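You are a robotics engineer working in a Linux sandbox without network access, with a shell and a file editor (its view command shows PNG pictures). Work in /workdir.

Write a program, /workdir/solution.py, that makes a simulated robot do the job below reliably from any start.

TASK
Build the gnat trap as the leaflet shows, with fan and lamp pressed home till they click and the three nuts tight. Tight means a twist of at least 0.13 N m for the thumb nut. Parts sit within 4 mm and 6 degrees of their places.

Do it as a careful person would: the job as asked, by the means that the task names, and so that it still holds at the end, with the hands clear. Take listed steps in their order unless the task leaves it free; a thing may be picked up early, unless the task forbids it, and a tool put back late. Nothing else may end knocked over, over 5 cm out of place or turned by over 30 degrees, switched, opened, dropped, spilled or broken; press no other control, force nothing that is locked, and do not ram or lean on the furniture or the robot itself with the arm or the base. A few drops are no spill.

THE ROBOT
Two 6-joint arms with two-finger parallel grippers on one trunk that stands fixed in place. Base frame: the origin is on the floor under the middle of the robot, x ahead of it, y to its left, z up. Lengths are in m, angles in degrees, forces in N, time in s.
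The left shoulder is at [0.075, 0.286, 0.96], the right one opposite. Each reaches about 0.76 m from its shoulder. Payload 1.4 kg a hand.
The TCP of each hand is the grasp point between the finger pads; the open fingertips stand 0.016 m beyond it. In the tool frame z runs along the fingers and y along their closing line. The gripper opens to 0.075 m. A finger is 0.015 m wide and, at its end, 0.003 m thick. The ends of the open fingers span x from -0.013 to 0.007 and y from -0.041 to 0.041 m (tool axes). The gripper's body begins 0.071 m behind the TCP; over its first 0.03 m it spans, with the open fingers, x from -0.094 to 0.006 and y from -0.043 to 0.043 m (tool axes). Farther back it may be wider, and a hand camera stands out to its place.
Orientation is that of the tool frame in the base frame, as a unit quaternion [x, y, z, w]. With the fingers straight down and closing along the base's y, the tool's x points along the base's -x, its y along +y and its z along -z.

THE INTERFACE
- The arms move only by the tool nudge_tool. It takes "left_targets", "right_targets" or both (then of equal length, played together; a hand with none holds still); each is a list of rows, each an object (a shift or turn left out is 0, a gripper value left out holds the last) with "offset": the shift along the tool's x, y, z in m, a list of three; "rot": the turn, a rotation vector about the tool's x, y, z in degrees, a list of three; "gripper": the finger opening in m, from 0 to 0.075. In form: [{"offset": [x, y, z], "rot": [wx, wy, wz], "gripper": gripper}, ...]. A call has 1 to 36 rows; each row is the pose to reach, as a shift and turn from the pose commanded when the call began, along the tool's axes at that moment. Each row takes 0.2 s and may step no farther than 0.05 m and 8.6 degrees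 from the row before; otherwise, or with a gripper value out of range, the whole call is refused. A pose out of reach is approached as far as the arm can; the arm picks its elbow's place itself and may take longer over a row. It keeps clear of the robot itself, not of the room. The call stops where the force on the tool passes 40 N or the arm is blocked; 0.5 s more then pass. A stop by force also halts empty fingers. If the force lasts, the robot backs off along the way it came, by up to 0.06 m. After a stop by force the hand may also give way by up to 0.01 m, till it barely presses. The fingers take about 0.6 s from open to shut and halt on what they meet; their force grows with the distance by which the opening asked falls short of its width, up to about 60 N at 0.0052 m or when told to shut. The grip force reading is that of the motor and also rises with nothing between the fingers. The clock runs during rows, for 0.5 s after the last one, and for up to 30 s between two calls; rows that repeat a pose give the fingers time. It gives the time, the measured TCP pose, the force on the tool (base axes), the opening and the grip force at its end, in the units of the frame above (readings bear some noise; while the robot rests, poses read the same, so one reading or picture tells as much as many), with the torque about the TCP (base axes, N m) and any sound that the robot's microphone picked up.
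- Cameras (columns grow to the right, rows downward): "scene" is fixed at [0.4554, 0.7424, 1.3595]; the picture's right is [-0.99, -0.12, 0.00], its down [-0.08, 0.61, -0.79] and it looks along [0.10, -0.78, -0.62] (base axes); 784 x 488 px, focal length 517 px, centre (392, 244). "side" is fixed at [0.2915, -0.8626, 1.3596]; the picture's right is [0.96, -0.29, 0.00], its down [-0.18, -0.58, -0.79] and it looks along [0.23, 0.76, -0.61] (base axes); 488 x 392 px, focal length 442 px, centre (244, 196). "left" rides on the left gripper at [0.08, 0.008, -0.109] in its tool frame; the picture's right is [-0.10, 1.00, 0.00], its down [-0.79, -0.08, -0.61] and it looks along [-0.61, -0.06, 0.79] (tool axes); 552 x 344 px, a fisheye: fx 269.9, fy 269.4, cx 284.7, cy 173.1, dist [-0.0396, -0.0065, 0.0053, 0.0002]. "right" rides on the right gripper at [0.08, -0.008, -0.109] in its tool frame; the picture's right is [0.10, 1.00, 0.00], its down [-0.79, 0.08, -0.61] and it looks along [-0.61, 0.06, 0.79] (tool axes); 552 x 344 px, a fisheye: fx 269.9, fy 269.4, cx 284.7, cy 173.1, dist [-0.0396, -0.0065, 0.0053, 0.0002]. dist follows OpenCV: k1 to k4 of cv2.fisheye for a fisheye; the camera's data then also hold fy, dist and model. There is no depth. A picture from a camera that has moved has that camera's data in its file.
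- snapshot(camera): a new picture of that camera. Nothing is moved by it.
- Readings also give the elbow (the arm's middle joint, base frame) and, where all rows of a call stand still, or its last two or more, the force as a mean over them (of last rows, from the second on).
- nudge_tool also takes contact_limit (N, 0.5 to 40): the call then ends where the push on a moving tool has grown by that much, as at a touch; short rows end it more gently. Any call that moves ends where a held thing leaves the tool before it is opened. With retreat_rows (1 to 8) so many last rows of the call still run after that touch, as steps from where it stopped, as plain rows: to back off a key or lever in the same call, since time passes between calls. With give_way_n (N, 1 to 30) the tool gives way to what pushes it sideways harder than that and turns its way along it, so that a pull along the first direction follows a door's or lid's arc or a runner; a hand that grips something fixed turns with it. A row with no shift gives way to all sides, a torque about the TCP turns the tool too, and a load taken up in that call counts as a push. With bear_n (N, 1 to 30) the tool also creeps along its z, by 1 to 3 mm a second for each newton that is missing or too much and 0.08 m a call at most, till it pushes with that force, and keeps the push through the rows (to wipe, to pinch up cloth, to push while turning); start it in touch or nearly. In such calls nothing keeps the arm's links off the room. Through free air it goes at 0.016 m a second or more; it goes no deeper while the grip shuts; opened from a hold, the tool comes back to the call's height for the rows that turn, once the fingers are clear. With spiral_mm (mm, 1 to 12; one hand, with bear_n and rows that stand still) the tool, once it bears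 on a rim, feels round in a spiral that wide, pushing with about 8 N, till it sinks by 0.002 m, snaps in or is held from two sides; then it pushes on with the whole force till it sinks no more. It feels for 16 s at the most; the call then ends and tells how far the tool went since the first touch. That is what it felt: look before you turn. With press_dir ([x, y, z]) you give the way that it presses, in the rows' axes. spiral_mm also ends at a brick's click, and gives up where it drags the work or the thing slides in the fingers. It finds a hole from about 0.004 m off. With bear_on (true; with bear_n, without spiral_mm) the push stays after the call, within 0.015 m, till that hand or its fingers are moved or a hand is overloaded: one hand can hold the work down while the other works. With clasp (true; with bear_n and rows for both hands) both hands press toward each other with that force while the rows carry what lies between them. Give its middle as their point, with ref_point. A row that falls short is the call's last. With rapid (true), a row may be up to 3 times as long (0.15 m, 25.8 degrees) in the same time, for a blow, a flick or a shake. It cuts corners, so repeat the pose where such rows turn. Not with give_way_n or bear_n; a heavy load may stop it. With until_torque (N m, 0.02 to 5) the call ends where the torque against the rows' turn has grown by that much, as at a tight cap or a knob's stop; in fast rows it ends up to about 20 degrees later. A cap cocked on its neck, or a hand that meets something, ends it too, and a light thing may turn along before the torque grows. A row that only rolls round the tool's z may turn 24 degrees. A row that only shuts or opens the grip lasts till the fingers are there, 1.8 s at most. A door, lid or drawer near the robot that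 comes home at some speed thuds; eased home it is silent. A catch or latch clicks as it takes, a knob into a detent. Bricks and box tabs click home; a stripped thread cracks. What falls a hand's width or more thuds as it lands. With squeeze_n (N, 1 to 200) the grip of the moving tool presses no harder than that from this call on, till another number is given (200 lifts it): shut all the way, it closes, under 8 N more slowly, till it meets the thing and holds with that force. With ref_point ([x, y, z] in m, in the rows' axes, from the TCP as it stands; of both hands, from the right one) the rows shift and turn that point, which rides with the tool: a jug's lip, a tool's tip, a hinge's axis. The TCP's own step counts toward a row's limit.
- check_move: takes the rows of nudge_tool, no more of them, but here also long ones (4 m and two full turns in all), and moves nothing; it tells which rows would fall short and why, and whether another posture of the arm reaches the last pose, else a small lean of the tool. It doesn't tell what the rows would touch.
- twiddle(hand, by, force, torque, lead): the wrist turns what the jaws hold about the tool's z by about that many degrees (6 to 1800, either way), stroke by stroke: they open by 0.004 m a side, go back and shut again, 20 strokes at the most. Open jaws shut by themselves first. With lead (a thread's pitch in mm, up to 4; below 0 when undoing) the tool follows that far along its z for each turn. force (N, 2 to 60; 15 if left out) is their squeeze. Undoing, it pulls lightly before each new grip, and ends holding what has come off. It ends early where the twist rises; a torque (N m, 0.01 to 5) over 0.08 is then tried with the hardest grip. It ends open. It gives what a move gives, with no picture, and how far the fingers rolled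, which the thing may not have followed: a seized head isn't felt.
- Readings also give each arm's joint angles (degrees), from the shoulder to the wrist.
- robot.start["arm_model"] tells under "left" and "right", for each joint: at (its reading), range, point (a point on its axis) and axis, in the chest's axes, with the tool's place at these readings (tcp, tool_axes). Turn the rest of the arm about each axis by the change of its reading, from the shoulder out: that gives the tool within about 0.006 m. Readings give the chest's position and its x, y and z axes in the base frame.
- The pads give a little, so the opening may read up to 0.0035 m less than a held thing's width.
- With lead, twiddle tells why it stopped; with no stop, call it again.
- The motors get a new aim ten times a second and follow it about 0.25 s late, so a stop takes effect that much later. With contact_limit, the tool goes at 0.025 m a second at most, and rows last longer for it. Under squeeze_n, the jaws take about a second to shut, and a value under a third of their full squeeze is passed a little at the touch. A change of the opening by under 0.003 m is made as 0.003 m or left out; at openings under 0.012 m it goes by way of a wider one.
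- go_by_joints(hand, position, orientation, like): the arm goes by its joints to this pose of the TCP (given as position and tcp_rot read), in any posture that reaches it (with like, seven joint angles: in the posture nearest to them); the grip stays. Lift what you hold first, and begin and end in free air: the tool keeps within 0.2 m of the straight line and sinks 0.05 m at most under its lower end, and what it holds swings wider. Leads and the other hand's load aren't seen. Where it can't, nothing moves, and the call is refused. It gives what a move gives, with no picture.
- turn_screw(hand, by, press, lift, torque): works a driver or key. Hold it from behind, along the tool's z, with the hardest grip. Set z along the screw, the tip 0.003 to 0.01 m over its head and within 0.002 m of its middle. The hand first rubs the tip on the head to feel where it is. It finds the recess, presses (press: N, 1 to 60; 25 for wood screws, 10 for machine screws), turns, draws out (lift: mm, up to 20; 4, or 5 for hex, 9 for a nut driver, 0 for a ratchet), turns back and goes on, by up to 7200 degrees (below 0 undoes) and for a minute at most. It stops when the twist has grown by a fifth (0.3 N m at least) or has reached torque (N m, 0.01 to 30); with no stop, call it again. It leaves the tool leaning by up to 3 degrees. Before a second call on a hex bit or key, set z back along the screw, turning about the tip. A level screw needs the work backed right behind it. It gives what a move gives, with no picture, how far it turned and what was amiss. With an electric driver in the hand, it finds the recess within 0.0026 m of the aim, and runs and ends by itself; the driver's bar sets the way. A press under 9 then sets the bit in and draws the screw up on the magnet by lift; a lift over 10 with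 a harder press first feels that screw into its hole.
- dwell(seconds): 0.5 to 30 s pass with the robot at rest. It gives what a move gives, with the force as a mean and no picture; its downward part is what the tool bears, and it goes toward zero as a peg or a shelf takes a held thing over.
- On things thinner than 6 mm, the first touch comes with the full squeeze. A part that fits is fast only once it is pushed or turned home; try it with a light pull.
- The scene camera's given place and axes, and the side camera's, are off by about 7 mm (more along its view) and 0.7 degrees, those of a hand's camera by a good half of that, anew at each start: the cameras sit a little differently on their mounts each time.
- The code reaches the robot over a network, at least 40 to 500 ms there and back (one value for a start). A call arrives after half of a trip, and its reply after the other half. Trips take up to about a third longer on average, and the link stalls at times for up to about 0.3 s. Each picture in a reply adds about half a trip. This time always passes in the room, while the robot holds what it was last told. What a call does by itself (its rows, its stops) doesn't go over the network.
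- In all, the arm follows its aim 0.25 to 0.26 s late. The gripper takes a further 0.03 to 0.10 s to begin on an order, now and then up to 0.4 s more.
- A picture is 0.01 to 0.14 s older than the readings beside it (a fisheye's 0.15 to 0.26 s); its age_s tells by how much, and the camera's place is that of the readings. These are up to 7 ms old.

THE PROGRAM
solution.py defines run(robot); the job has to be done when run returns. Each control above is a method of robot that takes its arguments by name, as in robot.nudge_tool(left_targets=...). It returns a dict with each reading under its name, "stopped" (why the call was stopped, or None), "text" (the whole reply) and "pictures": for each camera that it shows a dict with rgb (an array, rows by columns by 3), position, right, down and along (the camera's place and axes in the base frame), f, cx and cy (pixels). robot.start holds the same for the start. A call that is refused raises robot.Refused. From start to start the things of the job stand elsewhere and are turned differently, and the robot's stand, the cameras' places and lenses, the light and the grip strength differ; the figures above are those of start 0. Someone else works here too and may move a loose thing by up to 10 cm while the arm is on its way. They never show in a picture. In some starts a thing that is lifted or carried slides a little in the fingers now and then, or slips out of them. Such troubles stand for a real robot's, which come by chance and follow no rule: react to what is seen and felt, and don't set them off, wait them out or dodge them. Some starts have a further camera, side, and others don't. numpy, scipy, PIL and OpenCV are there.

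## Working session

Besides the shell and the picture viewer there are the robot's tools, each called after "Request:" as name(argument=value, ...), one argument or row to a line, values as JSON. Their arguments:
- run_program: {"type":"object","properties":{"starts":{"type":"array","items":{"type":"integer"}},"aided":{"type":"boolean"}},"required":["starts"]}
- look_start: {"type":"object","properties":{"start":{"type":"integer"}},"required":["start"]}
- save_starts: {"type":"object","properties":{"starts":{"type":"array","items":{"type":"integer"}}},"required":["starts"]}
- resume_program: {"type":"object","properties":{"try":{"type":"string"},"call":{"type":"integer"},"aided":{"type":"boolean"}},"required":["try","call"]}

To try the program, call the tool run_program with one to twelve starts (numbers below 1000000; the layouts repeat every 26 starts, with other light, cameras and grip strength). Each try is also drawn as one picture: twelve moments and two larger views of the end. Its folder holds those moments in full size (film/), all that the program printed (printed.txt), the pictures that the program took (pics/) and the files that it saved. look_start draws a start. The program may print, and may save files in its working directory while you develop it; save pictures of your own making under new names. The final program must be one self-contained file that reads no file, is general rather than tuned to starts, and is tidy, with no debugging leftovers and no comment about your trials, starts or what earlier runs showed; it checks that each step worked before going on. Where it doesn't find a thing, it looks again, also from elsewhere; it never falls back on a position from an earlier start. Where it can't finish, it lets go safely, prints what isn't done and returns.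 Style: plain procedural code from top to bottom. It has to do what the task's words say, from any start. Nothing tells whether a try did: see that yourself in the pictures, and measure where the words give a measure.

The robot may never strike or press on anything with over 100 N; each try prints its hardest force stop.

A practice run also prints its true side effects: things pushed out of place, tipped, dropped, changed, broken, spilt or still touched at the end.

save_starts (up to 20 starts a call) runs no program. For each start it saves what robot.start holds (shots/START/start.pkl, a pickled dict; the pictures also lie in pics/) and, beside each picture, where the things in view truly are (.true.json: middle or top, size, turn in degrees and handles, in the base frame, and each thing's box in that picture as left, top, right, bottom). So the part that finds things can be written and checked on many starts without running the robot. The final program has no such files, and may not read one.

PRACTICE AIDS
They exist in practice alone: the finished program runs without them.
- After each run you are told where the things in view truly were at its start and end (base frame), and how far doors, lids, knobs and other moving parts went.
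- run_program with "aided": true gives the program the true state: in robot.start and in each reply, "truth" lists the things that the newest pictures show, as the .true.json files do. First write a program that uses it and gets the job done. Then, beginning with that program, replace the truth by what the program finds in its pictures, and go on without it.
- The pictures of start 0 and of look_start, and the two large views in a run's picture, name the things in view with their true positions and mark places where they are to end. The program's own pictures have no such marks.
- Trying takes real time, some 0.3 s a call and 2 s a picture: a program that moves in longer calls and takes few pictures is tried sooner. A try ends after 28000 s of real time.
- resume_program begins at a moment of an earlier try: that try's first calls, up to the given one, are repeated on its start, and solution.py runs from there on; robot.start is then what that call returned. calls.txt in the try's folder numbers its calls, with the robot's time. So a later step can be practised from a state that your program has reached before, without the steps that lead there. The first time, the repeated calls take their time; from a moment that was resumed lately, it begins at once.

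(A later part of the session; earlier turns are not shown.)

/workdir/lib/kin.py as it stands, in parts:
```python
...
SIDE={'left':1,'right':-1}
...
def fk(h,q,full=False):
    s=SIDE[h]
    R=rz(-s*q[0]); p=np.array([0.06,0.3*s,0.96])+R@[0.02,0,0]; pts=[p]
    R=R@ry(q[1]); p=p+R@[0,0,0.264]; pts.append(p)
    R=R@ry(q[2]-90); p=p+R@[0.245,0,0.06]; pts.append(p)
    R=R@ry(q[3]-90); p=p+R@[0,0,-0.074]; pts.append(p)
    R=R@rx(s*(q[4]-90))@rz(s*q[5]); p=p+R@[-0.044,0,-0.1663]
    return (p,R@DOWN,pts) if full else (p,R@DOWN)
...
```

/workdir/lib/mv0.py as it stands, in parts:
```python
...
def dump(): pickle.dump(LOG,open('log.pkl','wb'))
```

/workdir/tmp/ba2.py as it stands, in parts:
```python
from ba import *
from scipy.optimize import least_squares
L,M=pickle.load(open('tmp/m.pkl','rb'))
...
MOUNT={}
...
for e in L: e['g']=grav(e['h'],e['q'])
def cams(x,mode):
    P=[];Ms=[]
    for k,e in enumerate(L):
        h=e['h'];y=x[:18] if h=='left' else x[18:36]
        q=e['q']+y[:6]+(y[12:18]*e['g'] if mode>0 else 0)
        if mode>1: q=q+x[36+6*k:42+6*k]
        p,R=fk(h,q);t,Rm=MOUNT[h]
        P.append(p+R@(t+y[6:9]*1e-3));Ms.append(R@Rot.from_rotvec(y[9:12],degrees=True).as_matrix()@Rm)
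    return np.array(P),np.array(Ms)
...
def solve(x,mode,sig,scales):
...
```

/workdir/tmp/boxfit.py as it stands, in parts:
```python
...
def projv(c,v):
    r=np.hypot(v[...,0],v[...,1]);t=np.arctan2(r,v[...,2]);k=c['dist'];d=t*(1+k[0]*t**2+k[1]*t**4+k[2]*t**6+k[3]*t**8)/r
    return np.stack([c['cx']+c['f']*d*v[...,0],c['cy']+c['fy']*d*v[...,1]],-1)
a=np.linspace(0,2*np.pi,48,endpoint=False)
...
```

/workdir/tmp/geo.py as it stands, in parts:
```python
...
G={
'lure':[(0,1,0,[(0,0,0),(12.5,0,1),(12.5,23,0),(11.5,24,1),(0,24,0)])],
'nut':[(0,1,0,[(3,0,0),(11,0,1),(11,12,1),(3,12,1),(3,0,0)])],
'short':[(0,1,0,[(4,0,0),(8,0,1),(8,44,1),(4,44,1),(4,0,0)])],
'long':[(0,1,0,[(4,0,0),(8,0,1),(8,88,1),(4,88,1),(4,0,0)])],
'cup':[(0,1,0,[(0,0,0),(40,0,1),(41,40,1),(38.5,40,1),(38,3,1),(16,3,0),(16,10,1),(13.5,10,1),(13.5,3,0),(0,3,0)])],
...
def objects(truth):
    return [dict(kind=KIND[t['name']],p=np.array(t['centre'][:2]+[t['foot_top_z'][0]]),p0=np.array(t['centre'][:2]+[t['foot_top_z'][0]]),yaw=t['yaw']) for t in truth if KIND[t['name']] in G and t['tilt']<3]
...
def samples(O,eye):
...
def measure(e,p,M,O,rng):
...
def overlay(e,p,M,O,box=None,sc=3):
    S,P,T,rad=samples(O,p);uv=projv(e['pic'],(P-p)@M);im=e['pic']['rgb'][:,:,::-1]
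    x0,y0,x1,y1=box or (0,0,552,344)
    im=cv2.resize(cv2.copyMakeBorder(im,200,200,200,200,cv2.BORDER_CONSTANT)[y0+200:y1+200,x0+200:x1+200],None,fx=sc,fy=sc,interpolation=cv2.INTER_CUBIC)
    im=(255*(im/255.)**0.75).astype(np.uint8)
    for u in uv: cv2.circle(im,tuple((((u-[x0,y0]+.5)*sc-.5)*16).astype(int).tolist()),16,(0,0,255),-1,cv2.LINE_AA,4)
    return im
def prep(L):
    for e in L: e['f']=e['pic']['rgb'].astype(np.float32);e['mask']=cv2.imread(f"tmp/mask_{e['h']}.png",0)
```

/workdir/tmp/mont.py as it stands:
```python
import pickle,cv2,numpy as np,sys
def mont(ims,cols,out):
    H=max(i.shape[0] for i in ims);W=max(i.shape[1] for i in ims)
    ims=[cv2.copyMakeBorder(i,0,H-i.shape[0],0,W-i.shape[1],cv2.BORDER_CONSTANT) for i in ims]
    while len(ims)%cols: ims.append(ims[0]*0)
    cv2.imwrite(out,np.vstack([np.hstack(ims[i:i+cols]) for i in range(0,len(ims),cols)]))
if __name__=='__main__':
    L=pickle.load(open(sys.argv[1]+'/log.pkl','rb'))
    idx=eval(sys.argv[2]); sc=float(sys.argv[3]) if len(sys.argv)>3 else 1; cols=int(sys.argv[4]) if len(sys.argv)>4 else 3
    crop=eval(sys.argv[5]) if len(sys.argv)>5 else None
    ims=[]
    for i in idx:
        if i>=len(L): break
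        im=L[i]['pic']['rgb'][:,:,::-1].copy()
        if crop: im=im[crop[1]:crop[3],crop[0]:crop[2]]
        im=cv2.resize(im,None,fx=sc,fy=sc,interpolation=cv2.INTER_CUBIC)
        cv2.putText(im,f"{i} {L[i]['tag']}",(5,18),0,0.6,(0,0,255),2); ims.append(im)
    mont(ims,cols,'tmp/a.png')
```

View /workdir/tmp/a.png

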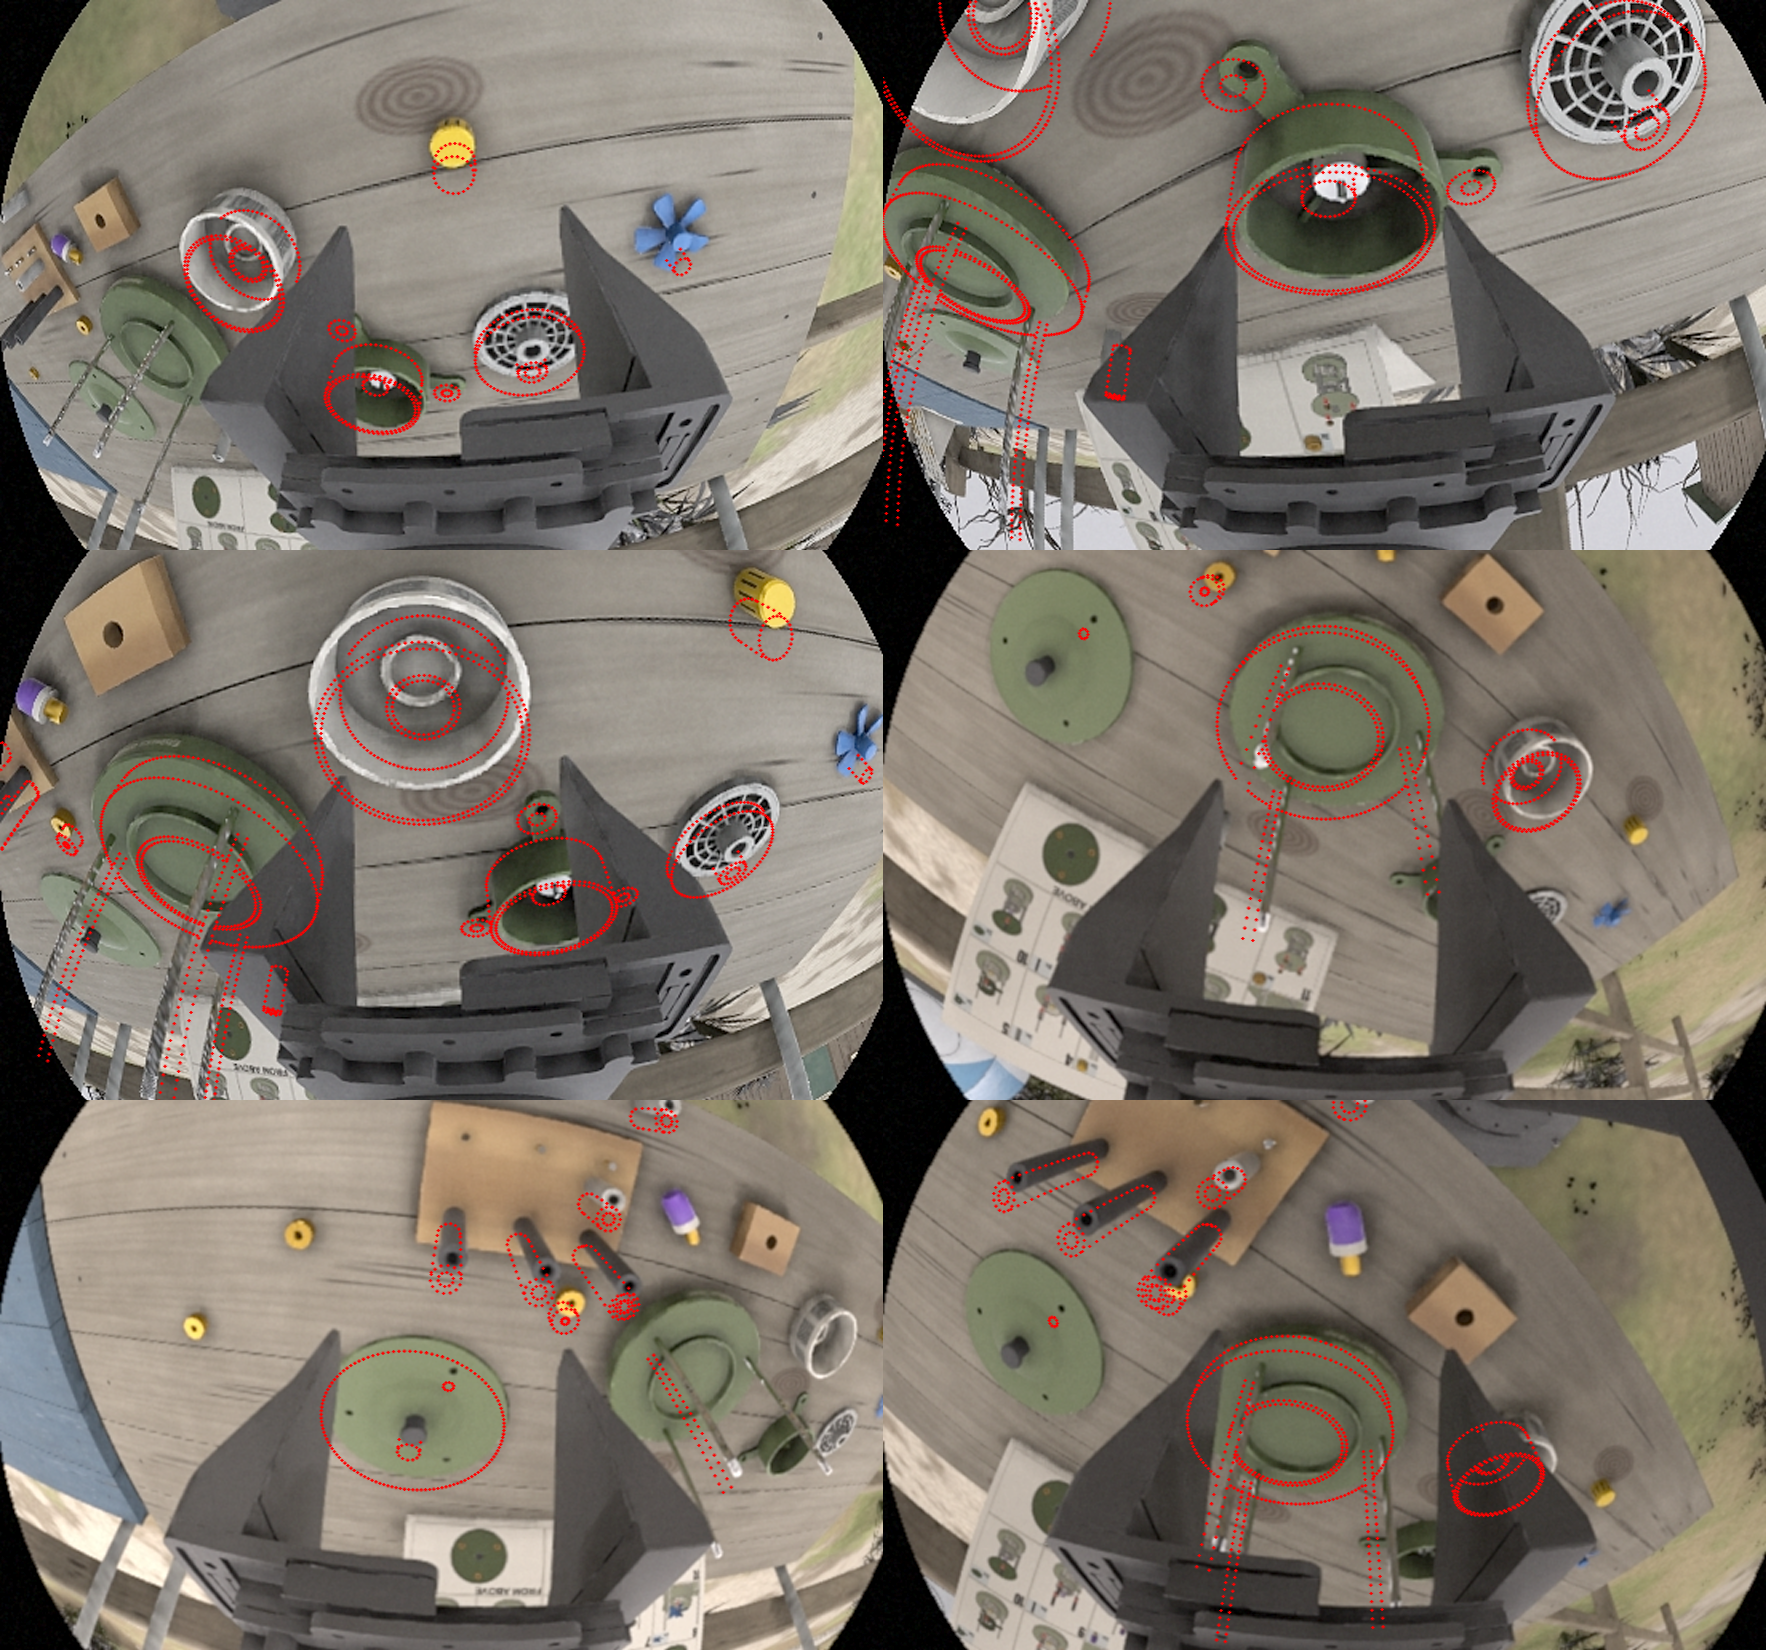

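```bash
cd /workdir; cat > tmp/geo2.py <<'E'
from geo import *
import geo
def masks(L):
    for h in SIDE:
        st=np.array([cv2.GaussianBlur(e['pic']['rgb'],(0,0),1) for e in L if e['h']==h]).astype(float)
        if not len(st): continue
        v=np.percentile(st[...,0],75,axis=0)
        m=(v>np.median(v[20:80,200:350])*0.72).astype(np.uint8);m=cv2.morphologyEx(m,cv2.MORPH_OPEN,np.ones((9,9),np.uint8));m=cv2.erode(m,np.ones((9,9),np.uint8))
        cv2.imwrite(f'tmp/mask_{h}.png',m*255)
def refine(L,P,Ms,O,rng,free=(),objsd=0.4):
    keys={}
    for k in free:
        for bi,b in enumerate(G[k]):
            if b[0]: keys[k,bi,'R']=len(keys)
            for vi in range(len(b[3])): keys[k,bi,vi,0]=len(keys);keys[k,bi,vi,1]=len(keys)
    nc,no=6*len(L),3*len(O);N=nc+no+len(keys);rows=[]
    for i,e in enumerate(L):
        m=measure(e,P[i],Ms[i],O,rng)
        if m is None: continue
        S=m['S'];J=np.zeros((len(S),N),np.float32);Jp=m['Jp'];k=np.arange(len(S));oi=S[:,0].astype(int)
        J[:,6*i:6*i+3]=-Jp*1e-3;J[:,6*i+3:6*i+6]=-np.cross(m['P']-P[i],Jp)*np.pi/180
        J[k,nc+3*oi]=Jp[:,0]*1e-3;J[k,nc+3*oi+1]=Jp[:,1]*1e-3
        J[k,nc+3*oi+2]=np.cross(S[:,5:8]-np.array([o['p'] for o in O])[oi],Jp)[:,2]*np.pi/180
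        jr=(Jp*m['rad']).sum(1)*1e-3;jz=Jp[:,2]*1e-3
        for n,s in enumerate(S):
            kd=O[int(s[0])]['kind'];bi,vi=int(s[1]),int(s[2])
            if kd not in free: continue
            if G[kd][bi][0]: J[n,nc+no+keys[kd,bi,'R']]=(Jp[n,0]*np.cos(s[4])+Jp[n,1]*np.sin(s[4]))*1e-3
            J[n,nc+no+keys[kd,bi,vi,0]]=jr[n]*(1-s[3])
            if s[11]: J[n,nc+no+keys[kd,bi,vi+1,0]]=jr[n]*s[3]
            else: J[n,nc+no+keys[kd,bi,vi,1]]=jz[n]
        rows.append((J,m['off'],np.array([O[j]['kind'] for j in oi])))
    J=np.vstack([r[0] for r in rows]);off=np.concatenate([r[1] for r in rows]);kinds=np.concatenate([r[2] for r in rows])
    sig=np.r_[np.tile([3,3,3,.5,.5,.5],len(L)),np.tile([objsd,objsd,1],len(O)),[1.0]*len(keys)]
    for k,j in keys.items():
        if (k[0],)+k[1:] in FIX: sig[nc+no+j]=1e-3
    x0=np.zeros(N)
    for j,o in enumerate(O): x0[nc+3*j:nc+3*j+2]=(o['p0']-o['p'])[:2]*1e3
    x=np.zeros(N)
    for it in range(5):
        r=off-J@x;w=(1/(1+(r/(rng/4 if it<2 else max(.3,rng/8)))**2)).astype(np.float32)
        x=np.linalg.solve(J.T@(J*w[:,None])+np.diag(1/sig**2),J.T@(w*off)+x0/sig**2)
    r=off-J@x;print('rng',rng,len(r),'med',np.median(abs(r)).round(3),{str(k):round(float(np.median(abs(r[kinds==k]))),2) for k in set(kinds)})
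    for i in range(len(L)): P[i]+=x[6*i:6*i+3]*1e-3;Ms[i]=Rot.from_rotvec(x[6*i+3:6*i+6],degrees=True).as_matrix()@Ms[i]
    for j,o in enumerate(O): o['p'][:2]+=x[nc+3*j:nc+3*j+2]*1e-3;o['yaw']+=x[nc+3*j+2]
    for k,j in keys.items():
        b=G[k[0]][k[1]];d=x[nc+no+j]
        if k[2]=='R': G[k[0]][k[1]]=(b[0]+d,)+b[1:]
        else: v=list(b[3][k[2]]);v[k[3]]+=d;b[3][k[2]]=tuple(v)
FIX={('cup',0,2,1),('nut',0,2,1),('nut',0,3,1),('nut',0,1,1),('short',0,2,1),('short',0,3,1),('short',0,1,1),('long',0,2,1),('long',0,3,1),('long',0,1,1),('lure',0,1,1),('lure',0,3,1),('grid',0,1,1),('base',0,1,1),('cup',0,1,1),('duct',0,1,1),('roof',0,5,1),('rotor',0,2,1)}
def showG():
    for k,v in G.items(): print(k,[(round(float(b[0]),1),[(round(float(r),1),round(float(z),1)) for r,z,f in b[3]]) for b in v])
if __name__=='__main__':
    L,_=pickle.load(open('tmp/m.pkl','rb'));masks(L);prep(L);P,Ms=pickle.load(open('tmp/cams.pkl','rb'))
    O=objects([t for e in L for t in e['truth'] if e is L[0]]);print(len(O))
    for h,i0 in (('left',(1,14,18,12,4)),('right',(25,35,39,29))):
        data=[]
        for i in i0:
            g=cv2.GaussianBlur(L[i]['f'],(0,0),1.5);mag=np.sqrt(np.sqrt((cv2.Sobel(g,-1,1,0)**2+cv2.Sobel(g,-1,0,1)**2).sum(2)))*(L[i]['mask']>0)
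            data.append((i,mag,samples(O,P[i])[1]))
        def score(d):
            s=0
            for i,mag,X in data:
                uv=projv(L[i]['pic'],(X-P[i]-d)@Ms[i]).astype(np.float32);s+=cv2.remap(mag,uv[None,:,0],uv[None,:,1],cv2.INTER_LINEAR).sum()
            return s
        r=np.arange(-24,25,3)*1e-3
        d=max((np.array([a,b,c]) for a in r for b in r for c in r),key=score);print(h,d*1e3)
        for i,e in enumerate(L):
            if e['h']==h: P[i]+=d
    for rng in (6,5,4,3): refine(L,P,Ms,O,rng)
    for rng in (5,4,4,3,3,2,2): refine(L,P,Ms,O,rng,free=list(G))
    showG();pickle.dump((P,Ms,O,G),open('tmp/g.pkl','wb'))
    ims=[cv2.resize(overlay(L[i],P[i],Ms[i],O,(x-r,y-r,x+r,y+r),sc=600/2/r),(600,600)) for i,x,y,r in [(12,275,90,80),(14,290,105,100),(18,262,80,75),(19,262,105,78),(25,280,130,120),(29,285,70,130),(19,160,200,110),(37,330,80,100),(21,280,60,120)]]
    mont(ims,3,'tmp/a.png')
E
time python3 tmp/geo2.py
```

```text
15
left [15. -3.  3.]
right [12. -3.  6.]Traceback (most recent call last):
  File "/workdir/tmp/geo2.py", line 70, in <module>
    for rng in (6,5,4,3): refine(L,P,Ms,O,rng)
                          ~~~~~~^^^^^^^^^^^^^^
  File "/workdir/tmp/geo2.py", line 18, in refine
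    m=measure(e,P[i],Ms[i],O,rng)
  File "/workdir/tmp/geo.py", line 65, in measure
    c=e['pic'];S,P,T,rad=samples(O,p)
                         ~~~~~~~^^^^^
  File "/workdir/tmp/geo.py", line 59, in samples
    S=np.array(S);a=S[:,10];rad=np.stack([np.cos(a),np.sin(a),0*a],1)
                    ~^^^^^^
IndexError: too many indices for array: array is 1-dimensional, but 2 were indexed

real	0m4.925s
user	0m4.648s
sys	0m0.356s
```

View /workdir/tmp/a.png

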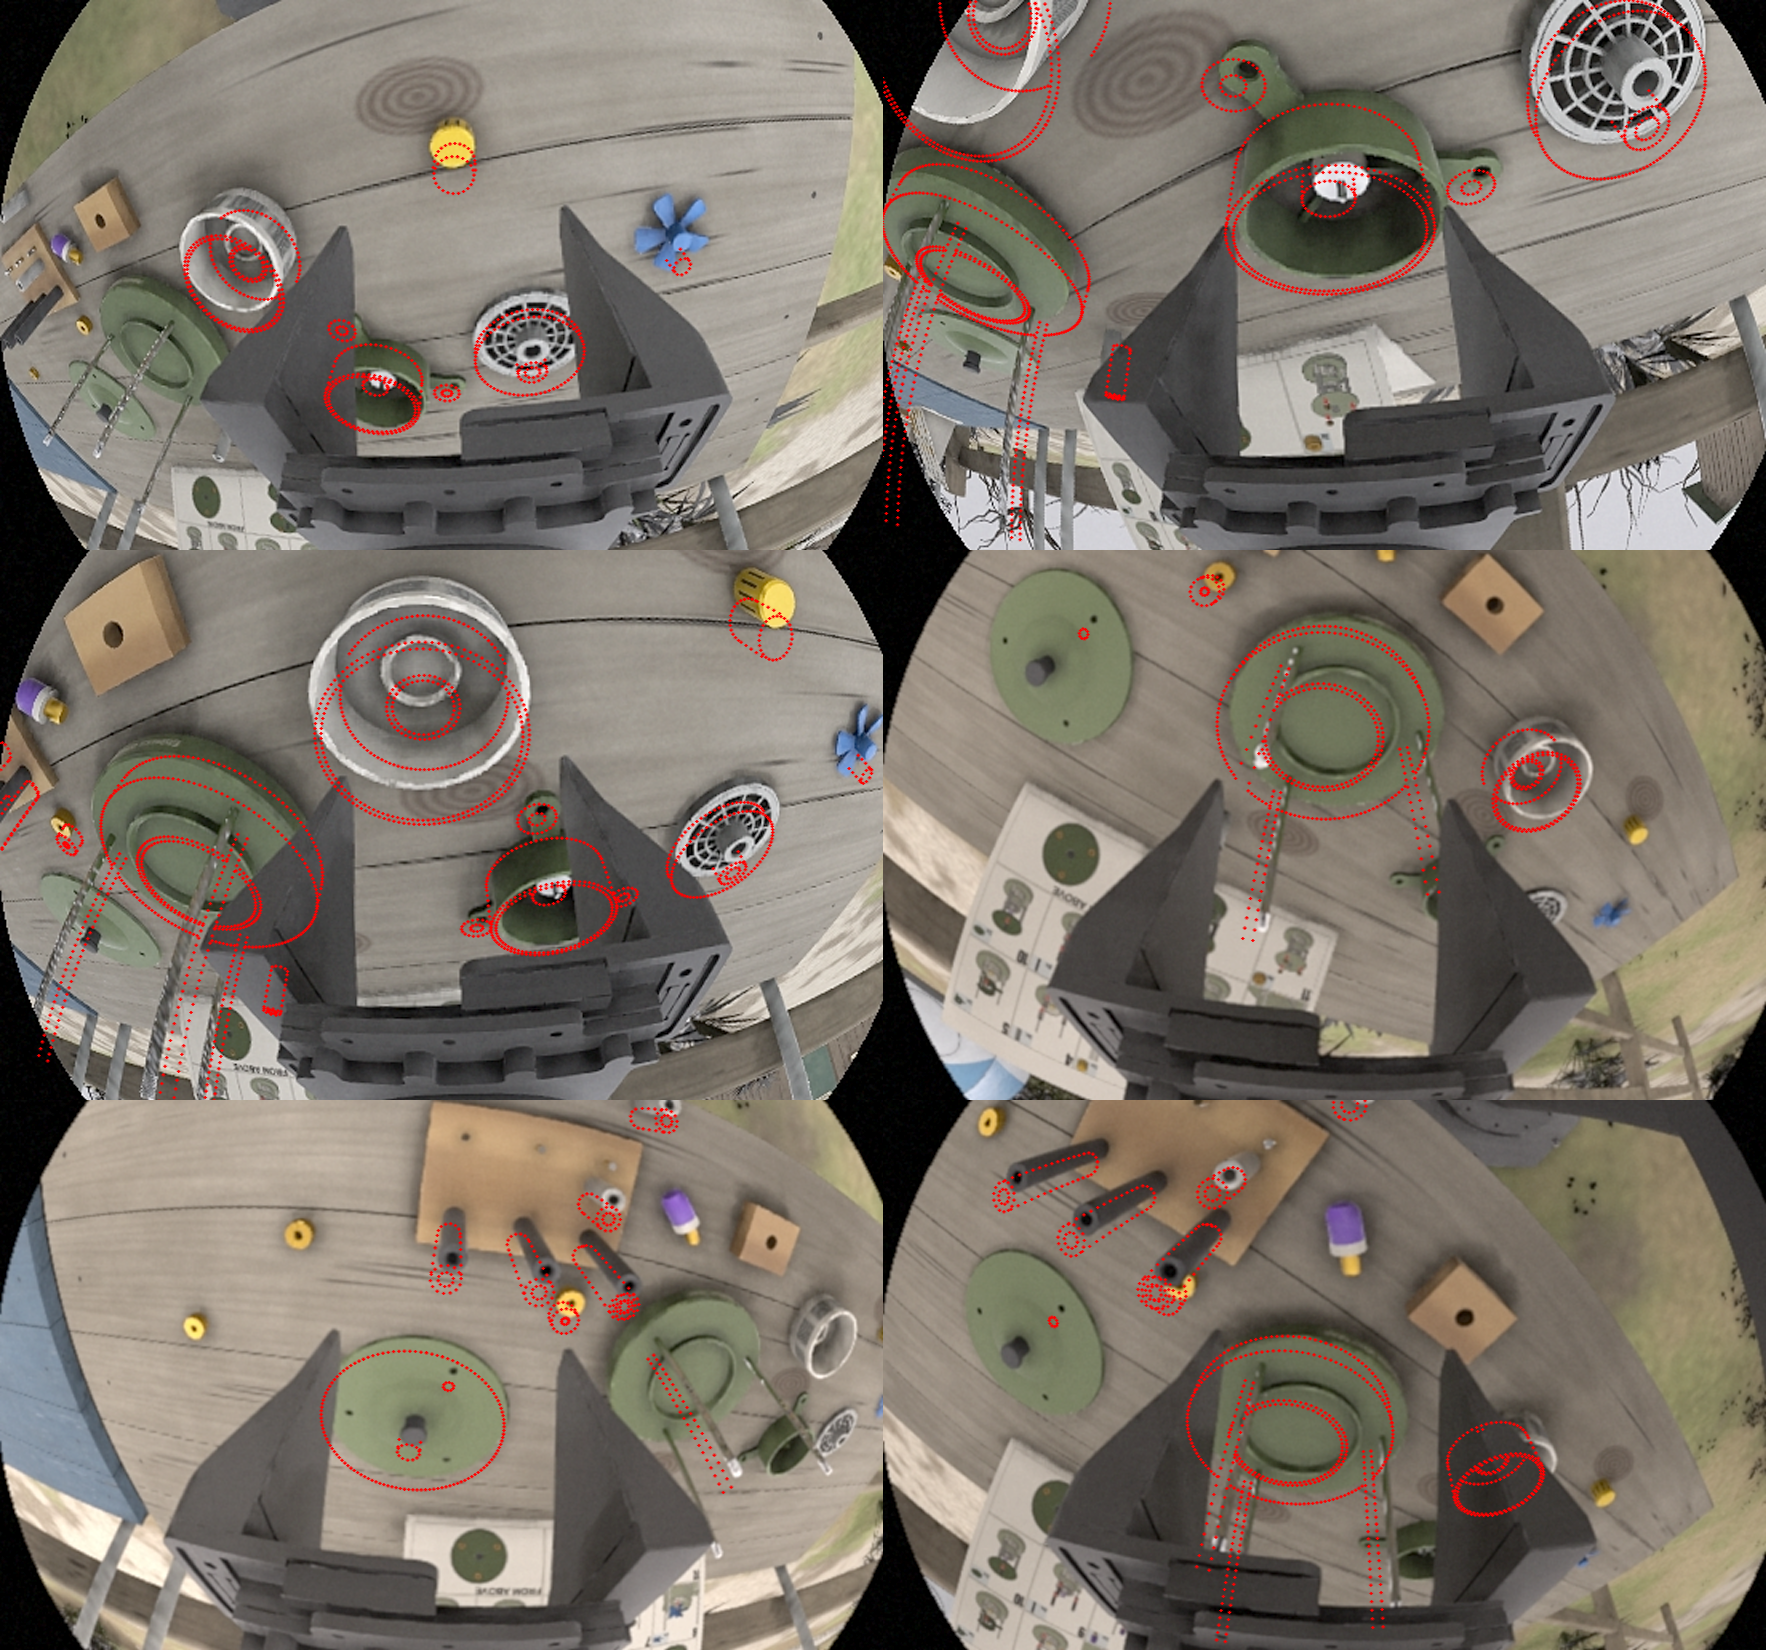

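```bash
cd /workdir; sed -i 's/S=np.array(S);a=S\[:,10\]/S=np.array(S).reshape(-1,12);a=S[:,10]/' tmp/geo.py; rm tmp/a.png; time python3 tmp/geo2.py
```

```text
15
left [15. -3.  3.]
right [12. -3.  6.]
rng 6 23357 med 0.943 {'short': 0.56, 'lure': 0.52, 'cup': 0.8, 'rotor': 1.23, 'grid': 1.48, 'long': 0.48, 'roof': 0.91, 'nut': 0.5, 'base': 0.86, 'duct': 1.96}
rng 5 23054 med 0.764 {'short': 0.39, 'lure': 0.48, 'cup': 0.68, 'rotor': 1.15, 'grid': 1.12, 'long': 0.39, 'roof': 0.77, 'nut': 0.45, 'base': 0.7, 'duct': 1.61}
rng 4 22629 med 0.661 {'short': 0.38, 'lure': 0.4, 'cup': 0.62, 'rotor': 1.09, 'grid': 0.98, 'long': 0.38, 'roof': 0.66, 'nut': 0.43, 'base': 0.61, 'duct': 1.31}
rng 3 22026 med 0.578 {'short': 0.36, 'lure': 0.36, 'cup': 0.57, 'rotor': 0.84, 'grid': 0.81, 'long': 0.37, 'roof': 0.59, 'nut': 0.4, 'base': 0.53, 'duct': 1.08}
rng 5 22958 med 0.531 {'short': 0.33, 'lure': 0.49, 'cup': 0.46, 'rotor': 0.59, 'grid': 0.97, 'long': 0.23, 'roof': 0.43, 'nut': 0.34, 'base': 0.45, 'duct': 1.41}
rng 4 23010 med 0.437 {'short': 0.31, 'lure': 0.47, 'cup': 0.38, 'rotor': 0.51, 'grid': 0.73, 'long': 0.22, 'roof': 0.31, 'nut': 0.32, 'base': 0.4, 'duct': 1.2}
rng 4 23069 med 0.423 {'short': 0.3, 'lure': 0.47, 'cup': 0.36, 'rotor': 0.55, 'grid': 0.64, 'long': 0.21, 'roof': 0.28, 'nut': 0.34, 'base': 0.4, 'duct': 1.1}
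rng 3 22699 med 0.382 {'short': 0.29, 'lure': 0.45, 'cup': 0.34, 'rotor': 0.5, 'grid': 0.53, 'long': 0.21, 'roof': 0.22, 'nut': 0.33, 'base': 0.37, 'duct': 0.95}
rng 3 22699 med 0.376 {'short': 0.29, 'lure': 0.46, 'cup': 0.34, 'rotor': 0.38, 'grid': 0.49, 'long': 0.21, 'roof': 0.21, 'nut': 0.32, 'base': 0.36, 'duct': 0.93}
rng 2 22070 med 0.339 {'short': 0.29, 'lure': 0.43, 'cup': 0.33, 'rotor': 0.33, 'grid': 0.4, 'long': 0.19, 'roof': 0.2, 'nut': 0.32, 'base': 0.32, 'duct': 0.74}
rng 2 22098 med 0.333 {'short': 0.28, 'lure': 0.42, 'cup': 0.33, 'rotor': 0.32, 'grid': 0.39, 'long': 0.19, 'roof': 0.19, 'nut': 0.31, 'base': 0.32, 'duct': 0.72}
lure [(0.0, [(0.0, 0.0), (12.3, 0.0), (12.6, 23.0), (11.7, 24.0), (0.0, 24.0)])]
nut [(0.0, [(3.0, 0.0), (10.4, -0.0), (11.0, 12.0), (3.3, 12.0), (3.0, 0.0)])]
short [(0.0, [(4.0, 0.0), (7.8, 0.0), (8.0, 44.0), (3.4, 44.0), (4.0, 0.0)])]
long [(0.0, [(4.0, 0.0), (7.5, 0.0), (7.8, 88.0), (3.3, 88.0), (4.0, 0.0)])]
cup [(0.0, [(0.0, 0.0), (40.5, 0.0), (40.9, 40.0), (38.9, 42.0), (37.7, 5.0), (16.0, 3.0), (16.7, 11.1), (13.0, 9.3), (13.5, 3.0), (0.0, 3.0)])]
grid [(0.0, [(0.0, 0.0), (39.6, 0.0), (45.0, 11.7), (37.0, 9.0), (13.2, 9.0), (13.0, 25.4), (6.6, 24.2), (6.0, 9.0), (0.0, 9.0)])]
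roof [(0.0, [(0.0, 0.0), (88.0, 0.0), (85.9, 5.3), (45.0, 3.0), (8.9, 13.0), (11.7, 33.0), (0.0, 33.0)]), (64.0, [(3.2, 5.4), (4.5, 0.0)])]
base [(0.0, [(0.0, 0.0), (80.1, 0.0), (82.0, 22.5), (45.8, 20.0), (45.6, 29.7), (45.6, 29.7), (42.5, 20.0), (0.0, 20.0)]), (63.8, [(2.7, 20.0), (2.9, 175.0), (0.0, 175.0)])]
duct [(0.0, [(37.0, 0.0), (38.3, 0.0), (38.7, 39.5), (37.8, 40.0), (37.0, 0.0)]), (0.0, [(0.0, 0.0), (11.3, 0.0), (11.7, 14.4), (0.0, 12.0)]), (60.5, [(4.5, 0.0), (11.0, 0.0), (9.3, 8.0), (3.5, 7.5), (4.5, 0.0)])]
rotor [(0.0, [(0.0, 0.0), (7.7, 0.0), (7.8, 20.0), (0.0, 20.0)])]
real	0m18.071s
user	0m22.366s
sys	0m1.302s
```

View /workdir/tmp/a.png

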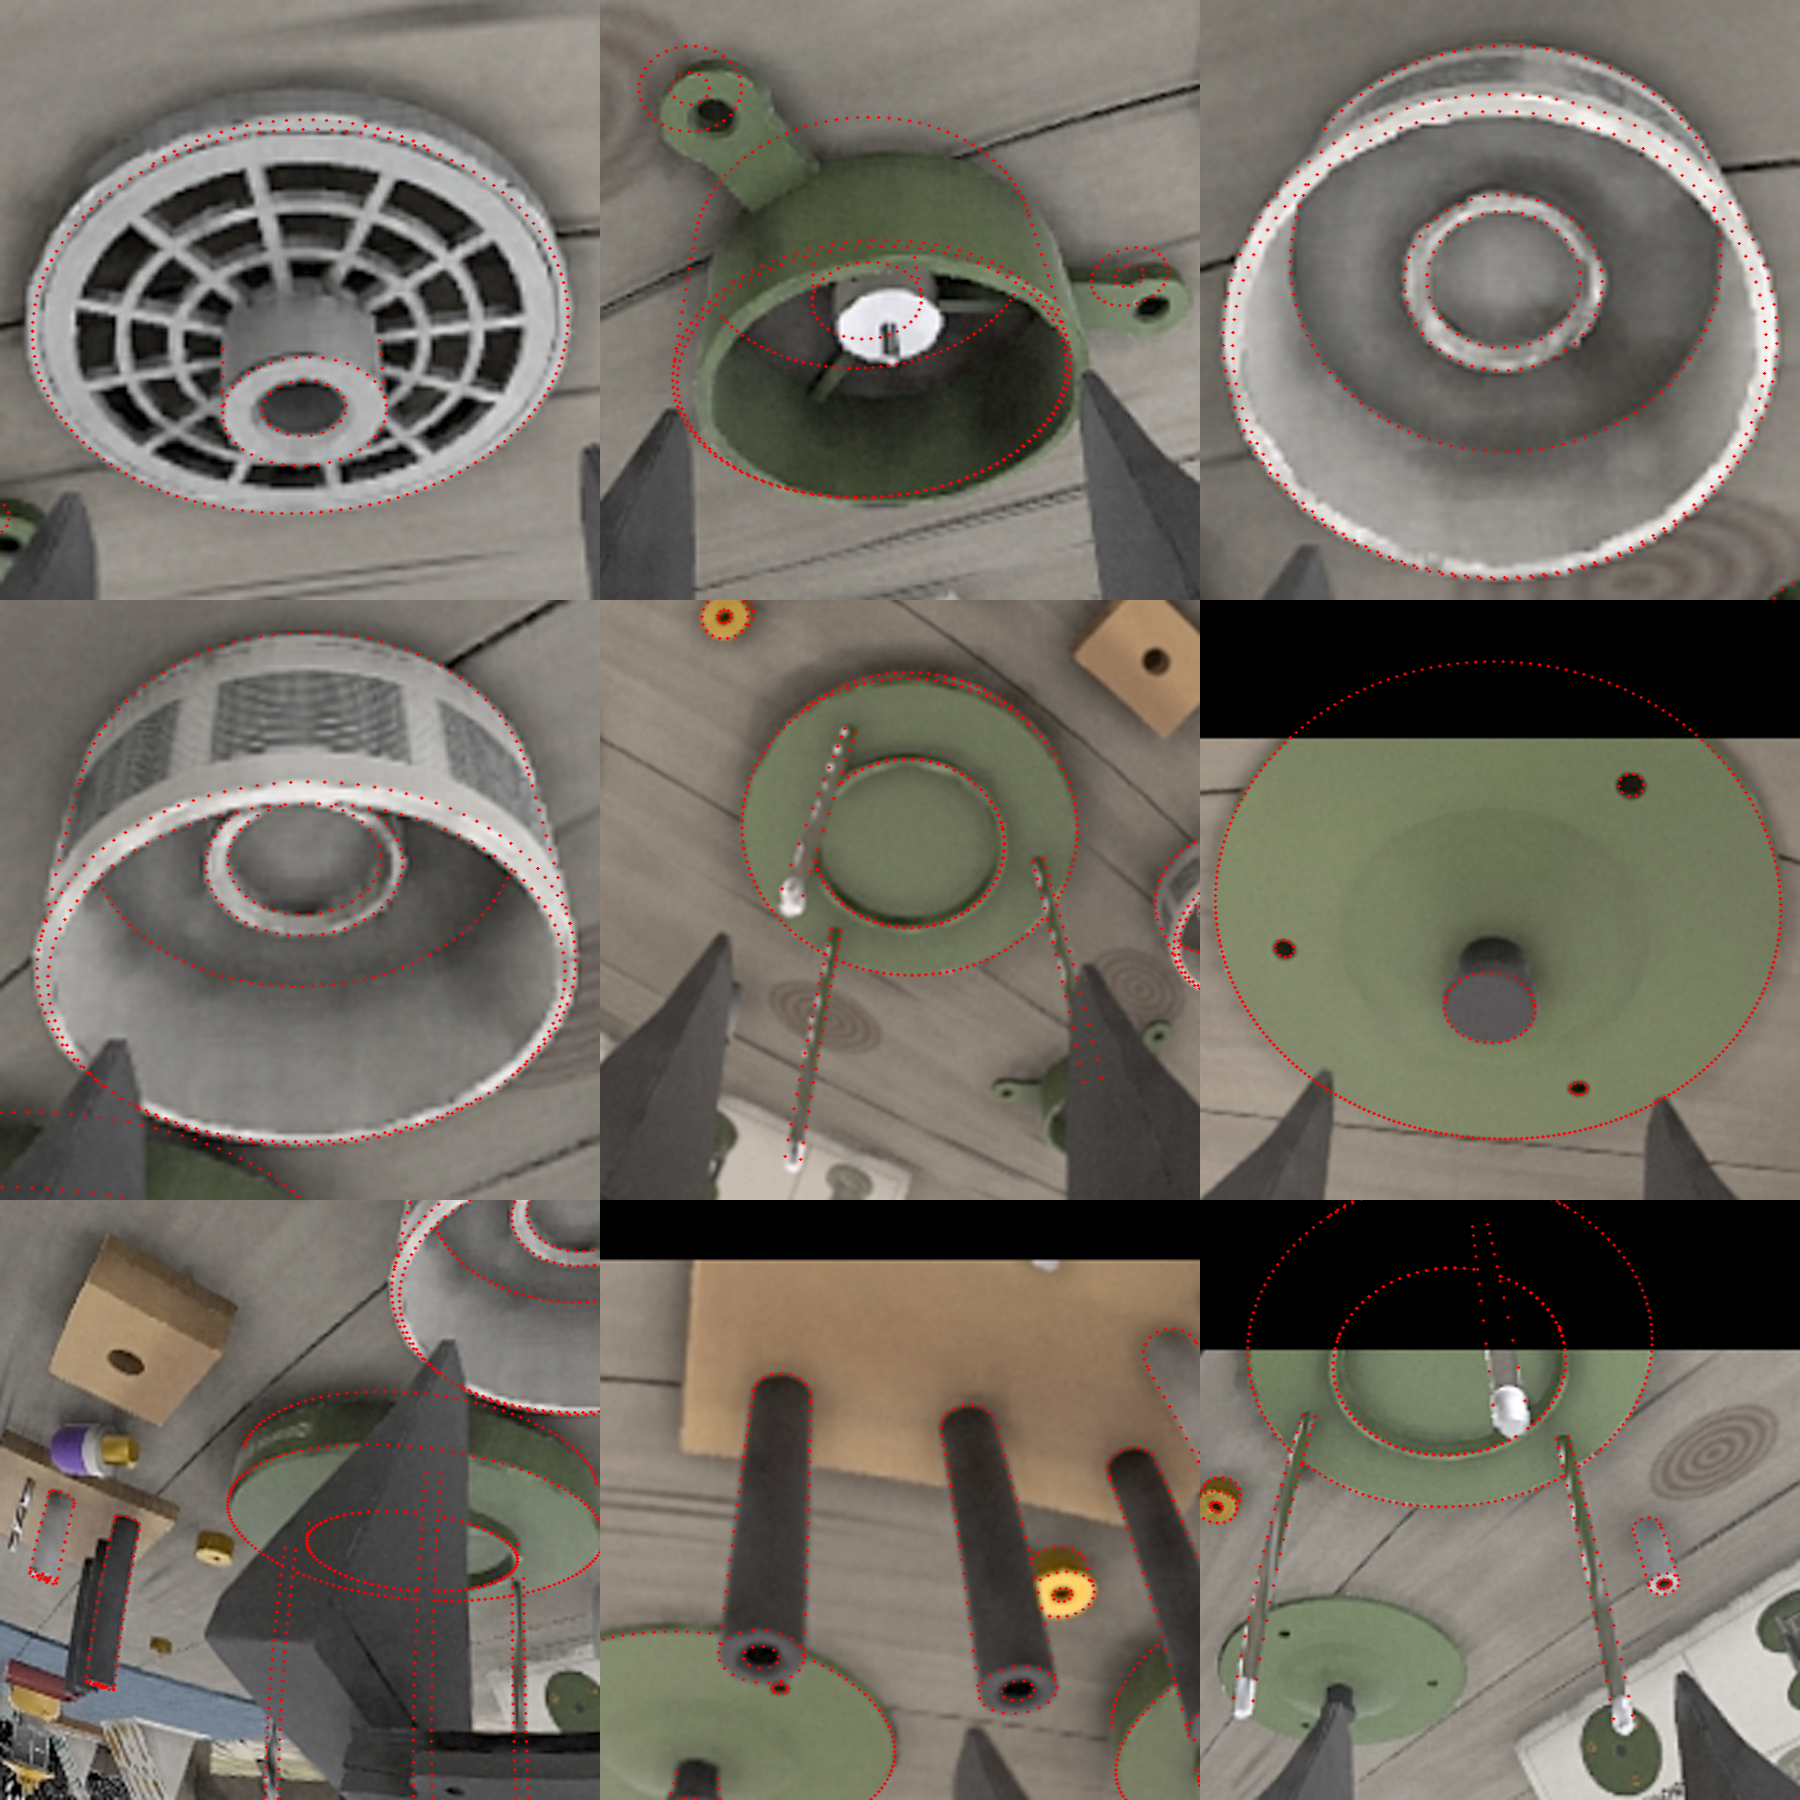

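```bash
cd /workdir; cat > tmp/geo3.py <<'E'
from geo2 import *
import geo2
L,_=pickle.load(open('tmp/m.pkl','rb'));prep(L);P,Ms,O,G2=pickle.load(open('tmp/g.pkl','rb'));G.update(G2)
G['duct']=[(0,1,0,[(37,0,0),(40.5,0,1),(40.5,34,1),(37.5,34,1),(37,0,0)]),(0,1,0,[(0,0,0),(12,0,0),(12,12,1),(0,12,0)]),(64,3,90,[(3.5,0,0),(10,0,0),(10,6,1),(3.5,6,1),(3.5,0,0)])]
G['grid']=[(0,1,0,[(41,0,0),(45,0,1),(45,11,1),(37,11,1),(13,11,0),(13,24,1),(6.5,24,1),(6.5,9,0),(0,9,0)])]
G['cup']=[(0,1,0,[(0,0,0),(41,0,1),(41,40,1),(38,40,1),(38,3,1),(16.5,3,0),(16.5,10,1),(13.5,10,1),(13.5,3,0),(0,3,0)])]
G['base'][0]=(0,1,0,[(0,0,0),(82,0,1),(82,22,1),(46,22,0),(46,30,1),(42.5,30,1),(42.5,22,0),(0,22,0)])
geo2.FIX|={('cup',0,3,1),('grid',0,5,1),('grid',0,6,1),('duct',0,2,1),('duct',0,3,1),('base',0,1,0),('cup',0,2,0),('lure',0,1,0),('nut',0,1,0)}
for o in O:
    if o['kind']=='duct':
        o['yaw']=96;a=np.radians(186);o['p0']=o['p0']-0.0158*np.array([np.cos(a),np.sin(a),0]);o['p']=o['p0'].copy()
for rng in (5,4,4,3,3,2,2,2): refine(L,P,Ms,O,rng,free=list(G),objsd=0.3)
showG();pickle.dump((P,Ms,O,G),open('tmp/g2.pkl','wb'))
for o in O: print(o['kind'],(o['p']-o['p0'])*1e3,o['yaw'])
ims=[cv2.resize(overlay(L[i],P[i],Ms[i],O,(x-r,y-r,x+r,y+r),sc=600/2/r),(600,600)) for i,x,y,r in [(12,275,90,80),(14,290,105,100),(15,280,65,70)]]
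mont(ims,3,'tmp/a.png')
E
time python3 tmp/geo3.py | tail -28
cat > tmp/kfit.py <<'E'
from geo import *
from scipy.optimize import least_squares
src=open('tmp/ba2.py').read().split('def cams')[0].replace('from ba import *','');exec(src)
P,Ms,O,G2=pickle.load(open('tmp/g2.pkl','rb'))
for h in SIDE:
  idx=[i for i,e in enumerate(L) if e['h']==h and i not in(22,27,28,30,31,32,33,34,40,41,42)]
  for name,on in (('off+base',range(15)),('+flex',list(range(15))+[15,16,17]),('+tilt',range(20)),('+len',range(23))):
    on=list(on)
    def f(y,show=False):
        x=np.zeros(23);x[on]=y;out=[]
        for i in idx:
            e=L[i];q=e['q']+x[:6];q[1:4]+=x[15:18]*e['g'][1:4]
            p,R,pts=fk(h,q,True);t,Rm=MOUNT[h]
            for k in range(3): d=pts[k+1]-pts[k];p=p+d/np.linalg.norm(d)*x[20+k]*1e-3
            B=Rot.from_rotvec([x[18],x[19],0],degrees=True).as_matrix();o=np.array([0.06,0.3*SIDE[h],0.96]);p=o+B@(p-o);R=B@R
            c=p+R@(t+x[6:9]*1e-3)+x[12:15]*1e-3;M=R@Rot.from_rotvec(x[9:12],degrees=True).as_matrix()@Rm
            out.append(np.r_[(P[i]+Ms[i][:,2]*.135-c-M[:,2]*.135)*1e3,Rot.from_matrix(Ms[i]@M.T).as_rotvec(degrees=True)*4])
        if show: return np.array(out)
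        return np.r_[np.ravel(out),(x/np.r_[[2]*6,[3]*3,[.4]*3,[10]*3,[1]*3,1,1,2,2,2])*0.7]
    y=least_squares(f,np.zeros(len(on)),loss='soft_l1').x;r=f(y,True)
    print(h,name,y,'\n     rms mm',r[:,:3].std(0),'deg',r[:,3:].std(0)/4)
E
python3 tmp/kfit.py | tail -16
```

```text
rng 2 24569 med 0.221 {'rotor': 0.28, 'long': 0.18, 'duct': 0.19, 'base': 0.33, 'lure': 0.24, 'nut': 0.31, 'short': 0.27, 'cup': 0.22, 'grid': 0.15, 'roof': 0.19}
rng 2 24548 med 0.217 {'rotor': 0.28, 'long': 0.18, 'duct': 0.18, 'base': 0.32, 'lure': 0.23, 'nut': 0.3, 'short': 0.28, 'cup': 0.21, 'grid': 0.15, 'roof': 0.18}
rng 2 24547 med 0.216 {'rotor': 0.29, 'long': 0.19, 'duct': 0.18, 'base': 0.32, 'lure': 0.24, 'nut': 0.29, 'short': 0.27, 'cup': 0.21, 'grid': 0.15, 'roof': 0.18}
lure [(0.0, [(0.0, 0.0), (12.3, 0.0), (12.6, 23.0), (12.5, 24.0), (0.0, 24.0)])]
nut [(0.0, [(3.0, 0.0), (10.4, -0.0), (10.9, 12.0), (3.3, 12.0), (3.0, 0.0)])]
short [(0.0, [(4.0, 0.0), (7.9, 0.0), (8.0, 44.0), (3.4, 44.0), (4.0, 0.0)])]
long [(0.0, [(4.0, 0.0), (7.5, 0.0), (7.8, 88.0), (3.3, 88.0), (4.0, 0.0)])]
cup [(0.0, [(0.0, 0.0), (40.5, 0.0), (41.0, 40.0), (37.8, 40.0), (37.9, 4.7), (16.5, 3.0), (16.7, 11.0), (13.0, 9.3), (13.5, 3.0), (0.0, 3.0)])]
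grid [(0.0, [(41.0, 0.0), (45.7, -0.0), (46.0, 8.9), (37.8, 9.2), (13.2, 11.0), (13.0, 24.0), (6.9, 24.0), (6.5, 9.0), (0.0, 9.0)])]
roof [(0.0, [(0.0, 0.0), (88.0, 0.0), (85.9, 5.3), (45.0, 3.0), (8.8, 13.0), (11.7, 33.0), (0.0, 33.0)]), (64.0, [(3.1, 5.4), (4.5, 0.0)])]
base [(0.0, [(0.0, 0.0), (82.0, -0.0), (82.1, 22.4), (46.0, 22.0), (45.6, 29.7), (45.6, 29.7), (42.5, 22.0), (0.0, 22.0)]), (63.9, [(2.7, 20.0), (2.9, 175.0), (0.0, 175.0)])]
duct [(0.0, [(37.0, 0.0), (41.1, 0.0), (37.9, 34.0), (37.9, 34.0), (37.0, 0.0)]), (0.0, [(0.0, 0.0), (10.7, 0.0), (11.6, 10.9), (0.0, 12.0)]), (64.0, [(3.5, 0.0), (10.0, 0.0), (10.3, 5.8), (3.7, 5.5), (3.5, 0.0)])]
rotor [(0.0, [(0.0, 0.0), (8.2, 0.0), (7.8, 20.0), (0.0, 20.0)])]
base [-0.13 -0.2   0.  ] -90.0362944821938
cup [-0.33 -0.31  0.  ] -154.0
lure [-0.18  0.38  0.  ] -117.0
duct [0.58 0.47 0.  ] 96.09834941402565
grid [0.06 0.09 0.  ] -90.0
roof [-0.23 -0.3   0.  ] -175.43429367582394
short [ 0.   -0.11  0.  ] 80.0
long [-0.1   0.06  0.  ] -89.0
short [ 0.09 -0.21  0.  ] 44.0
long [-0.06  0.03  0.  ] -89.0
short [0.03 0.18 0.  ] -40.0
long [0.   0.03 0.  ] -89.0
rotor [ 0.03 -0.29  0.  ] 57.0
nut [ 0.32 -0.01  0.  ] 28.0
nut [-0.09  0.2   0.  ] -67.0
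left off+base [-0.14  0.59 -0.23  2.99 -0.24 -3.48 -1.02  1.16 -9.19 -0.13  0.18  0.04 12.94 -1.26 -2.7 ] 
     rms mm [1.2  0.79 1.11] deg [0.24 0.33 0.14]
left +flex [-0.21  2.01 -1.56  2.29 -0.6  -3.54  0.41  0.74 -4.52 -0.49  0.05  0.06 12.65 -0.99  5.98 -0.08  0.28  0.84] 
     rms mm [0.94 0.82 1.05] deg [0.24 0.21 0.14]
left +tilt [-0.23  2.42 -1.38  2.32 -0.83 -3.52 -0.31  1.24 -5.21 -0.44  0.22  0.04 11.49 -1.47  4.18 -0.07  0.22  0.8   0.24 -0.7 ] 
     rms mm [0.98 0.75 0.52] deg [0.09 0.23 0.15]
left +len [-0.25  2.32 -1.25  2.06 -0.79 -3.52 -0.49  0.92 -4.52 -0.39  0.28  0.05 11.75 -1.33  6.49 -0.06  0.23  0.8   0.25 -0.69 -1.67  0.84 -0.9 ] 
     rms mm [0.7  0.8  0.51] deg [0.09 0.24 0.15]
right off+base [ 0.75  0.4   0.58  1.07  0.71 -1.17  3.42  1.    2.   -0.14 -0.03 -0.09 10.57 -0.92  0.95] 
     rms mm [0.99 0.49 1.03] deg [0.27 0.27 0.16]
right +flex [ 0.75  0.4   0.04  0.88  0.7  -1.16  3.57  1.12  3.31 -0.13 -0.   -0.09 10.63 -1.06  2.72 -0.    0.13  0.31] 
     rms mm [0.96 0.5  1.11] deg [0.27 0.23 0.16]
right +tilt [ 0.64  0.96  0.12  0.73  0.58 -1.27  3.46  1.31  3.15 -0.09  0.32 -0.1  10.02 -0.69  1.91  0.01  0.12  0.43  0.05 -0.83] 
     rms mm [1.07 0.37 1.21] deg [0.1  0.25 0.16]
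right +len [ 0.62  0.75  0.26  0.53  0.54 -1.26  3.74  1.62  2.49 -0.12  0.21 -0.11 10.1  -0.94  4.82  0.03  0.15  0.48 -0.02 -0.85 -1.4   1.7   1.06] 
     rms mm [0.94 0.32 1.03] deg [0.08 0.27 0.16]
real	0m9.217s
user	0m12.414s
sys	0m1.037s
```

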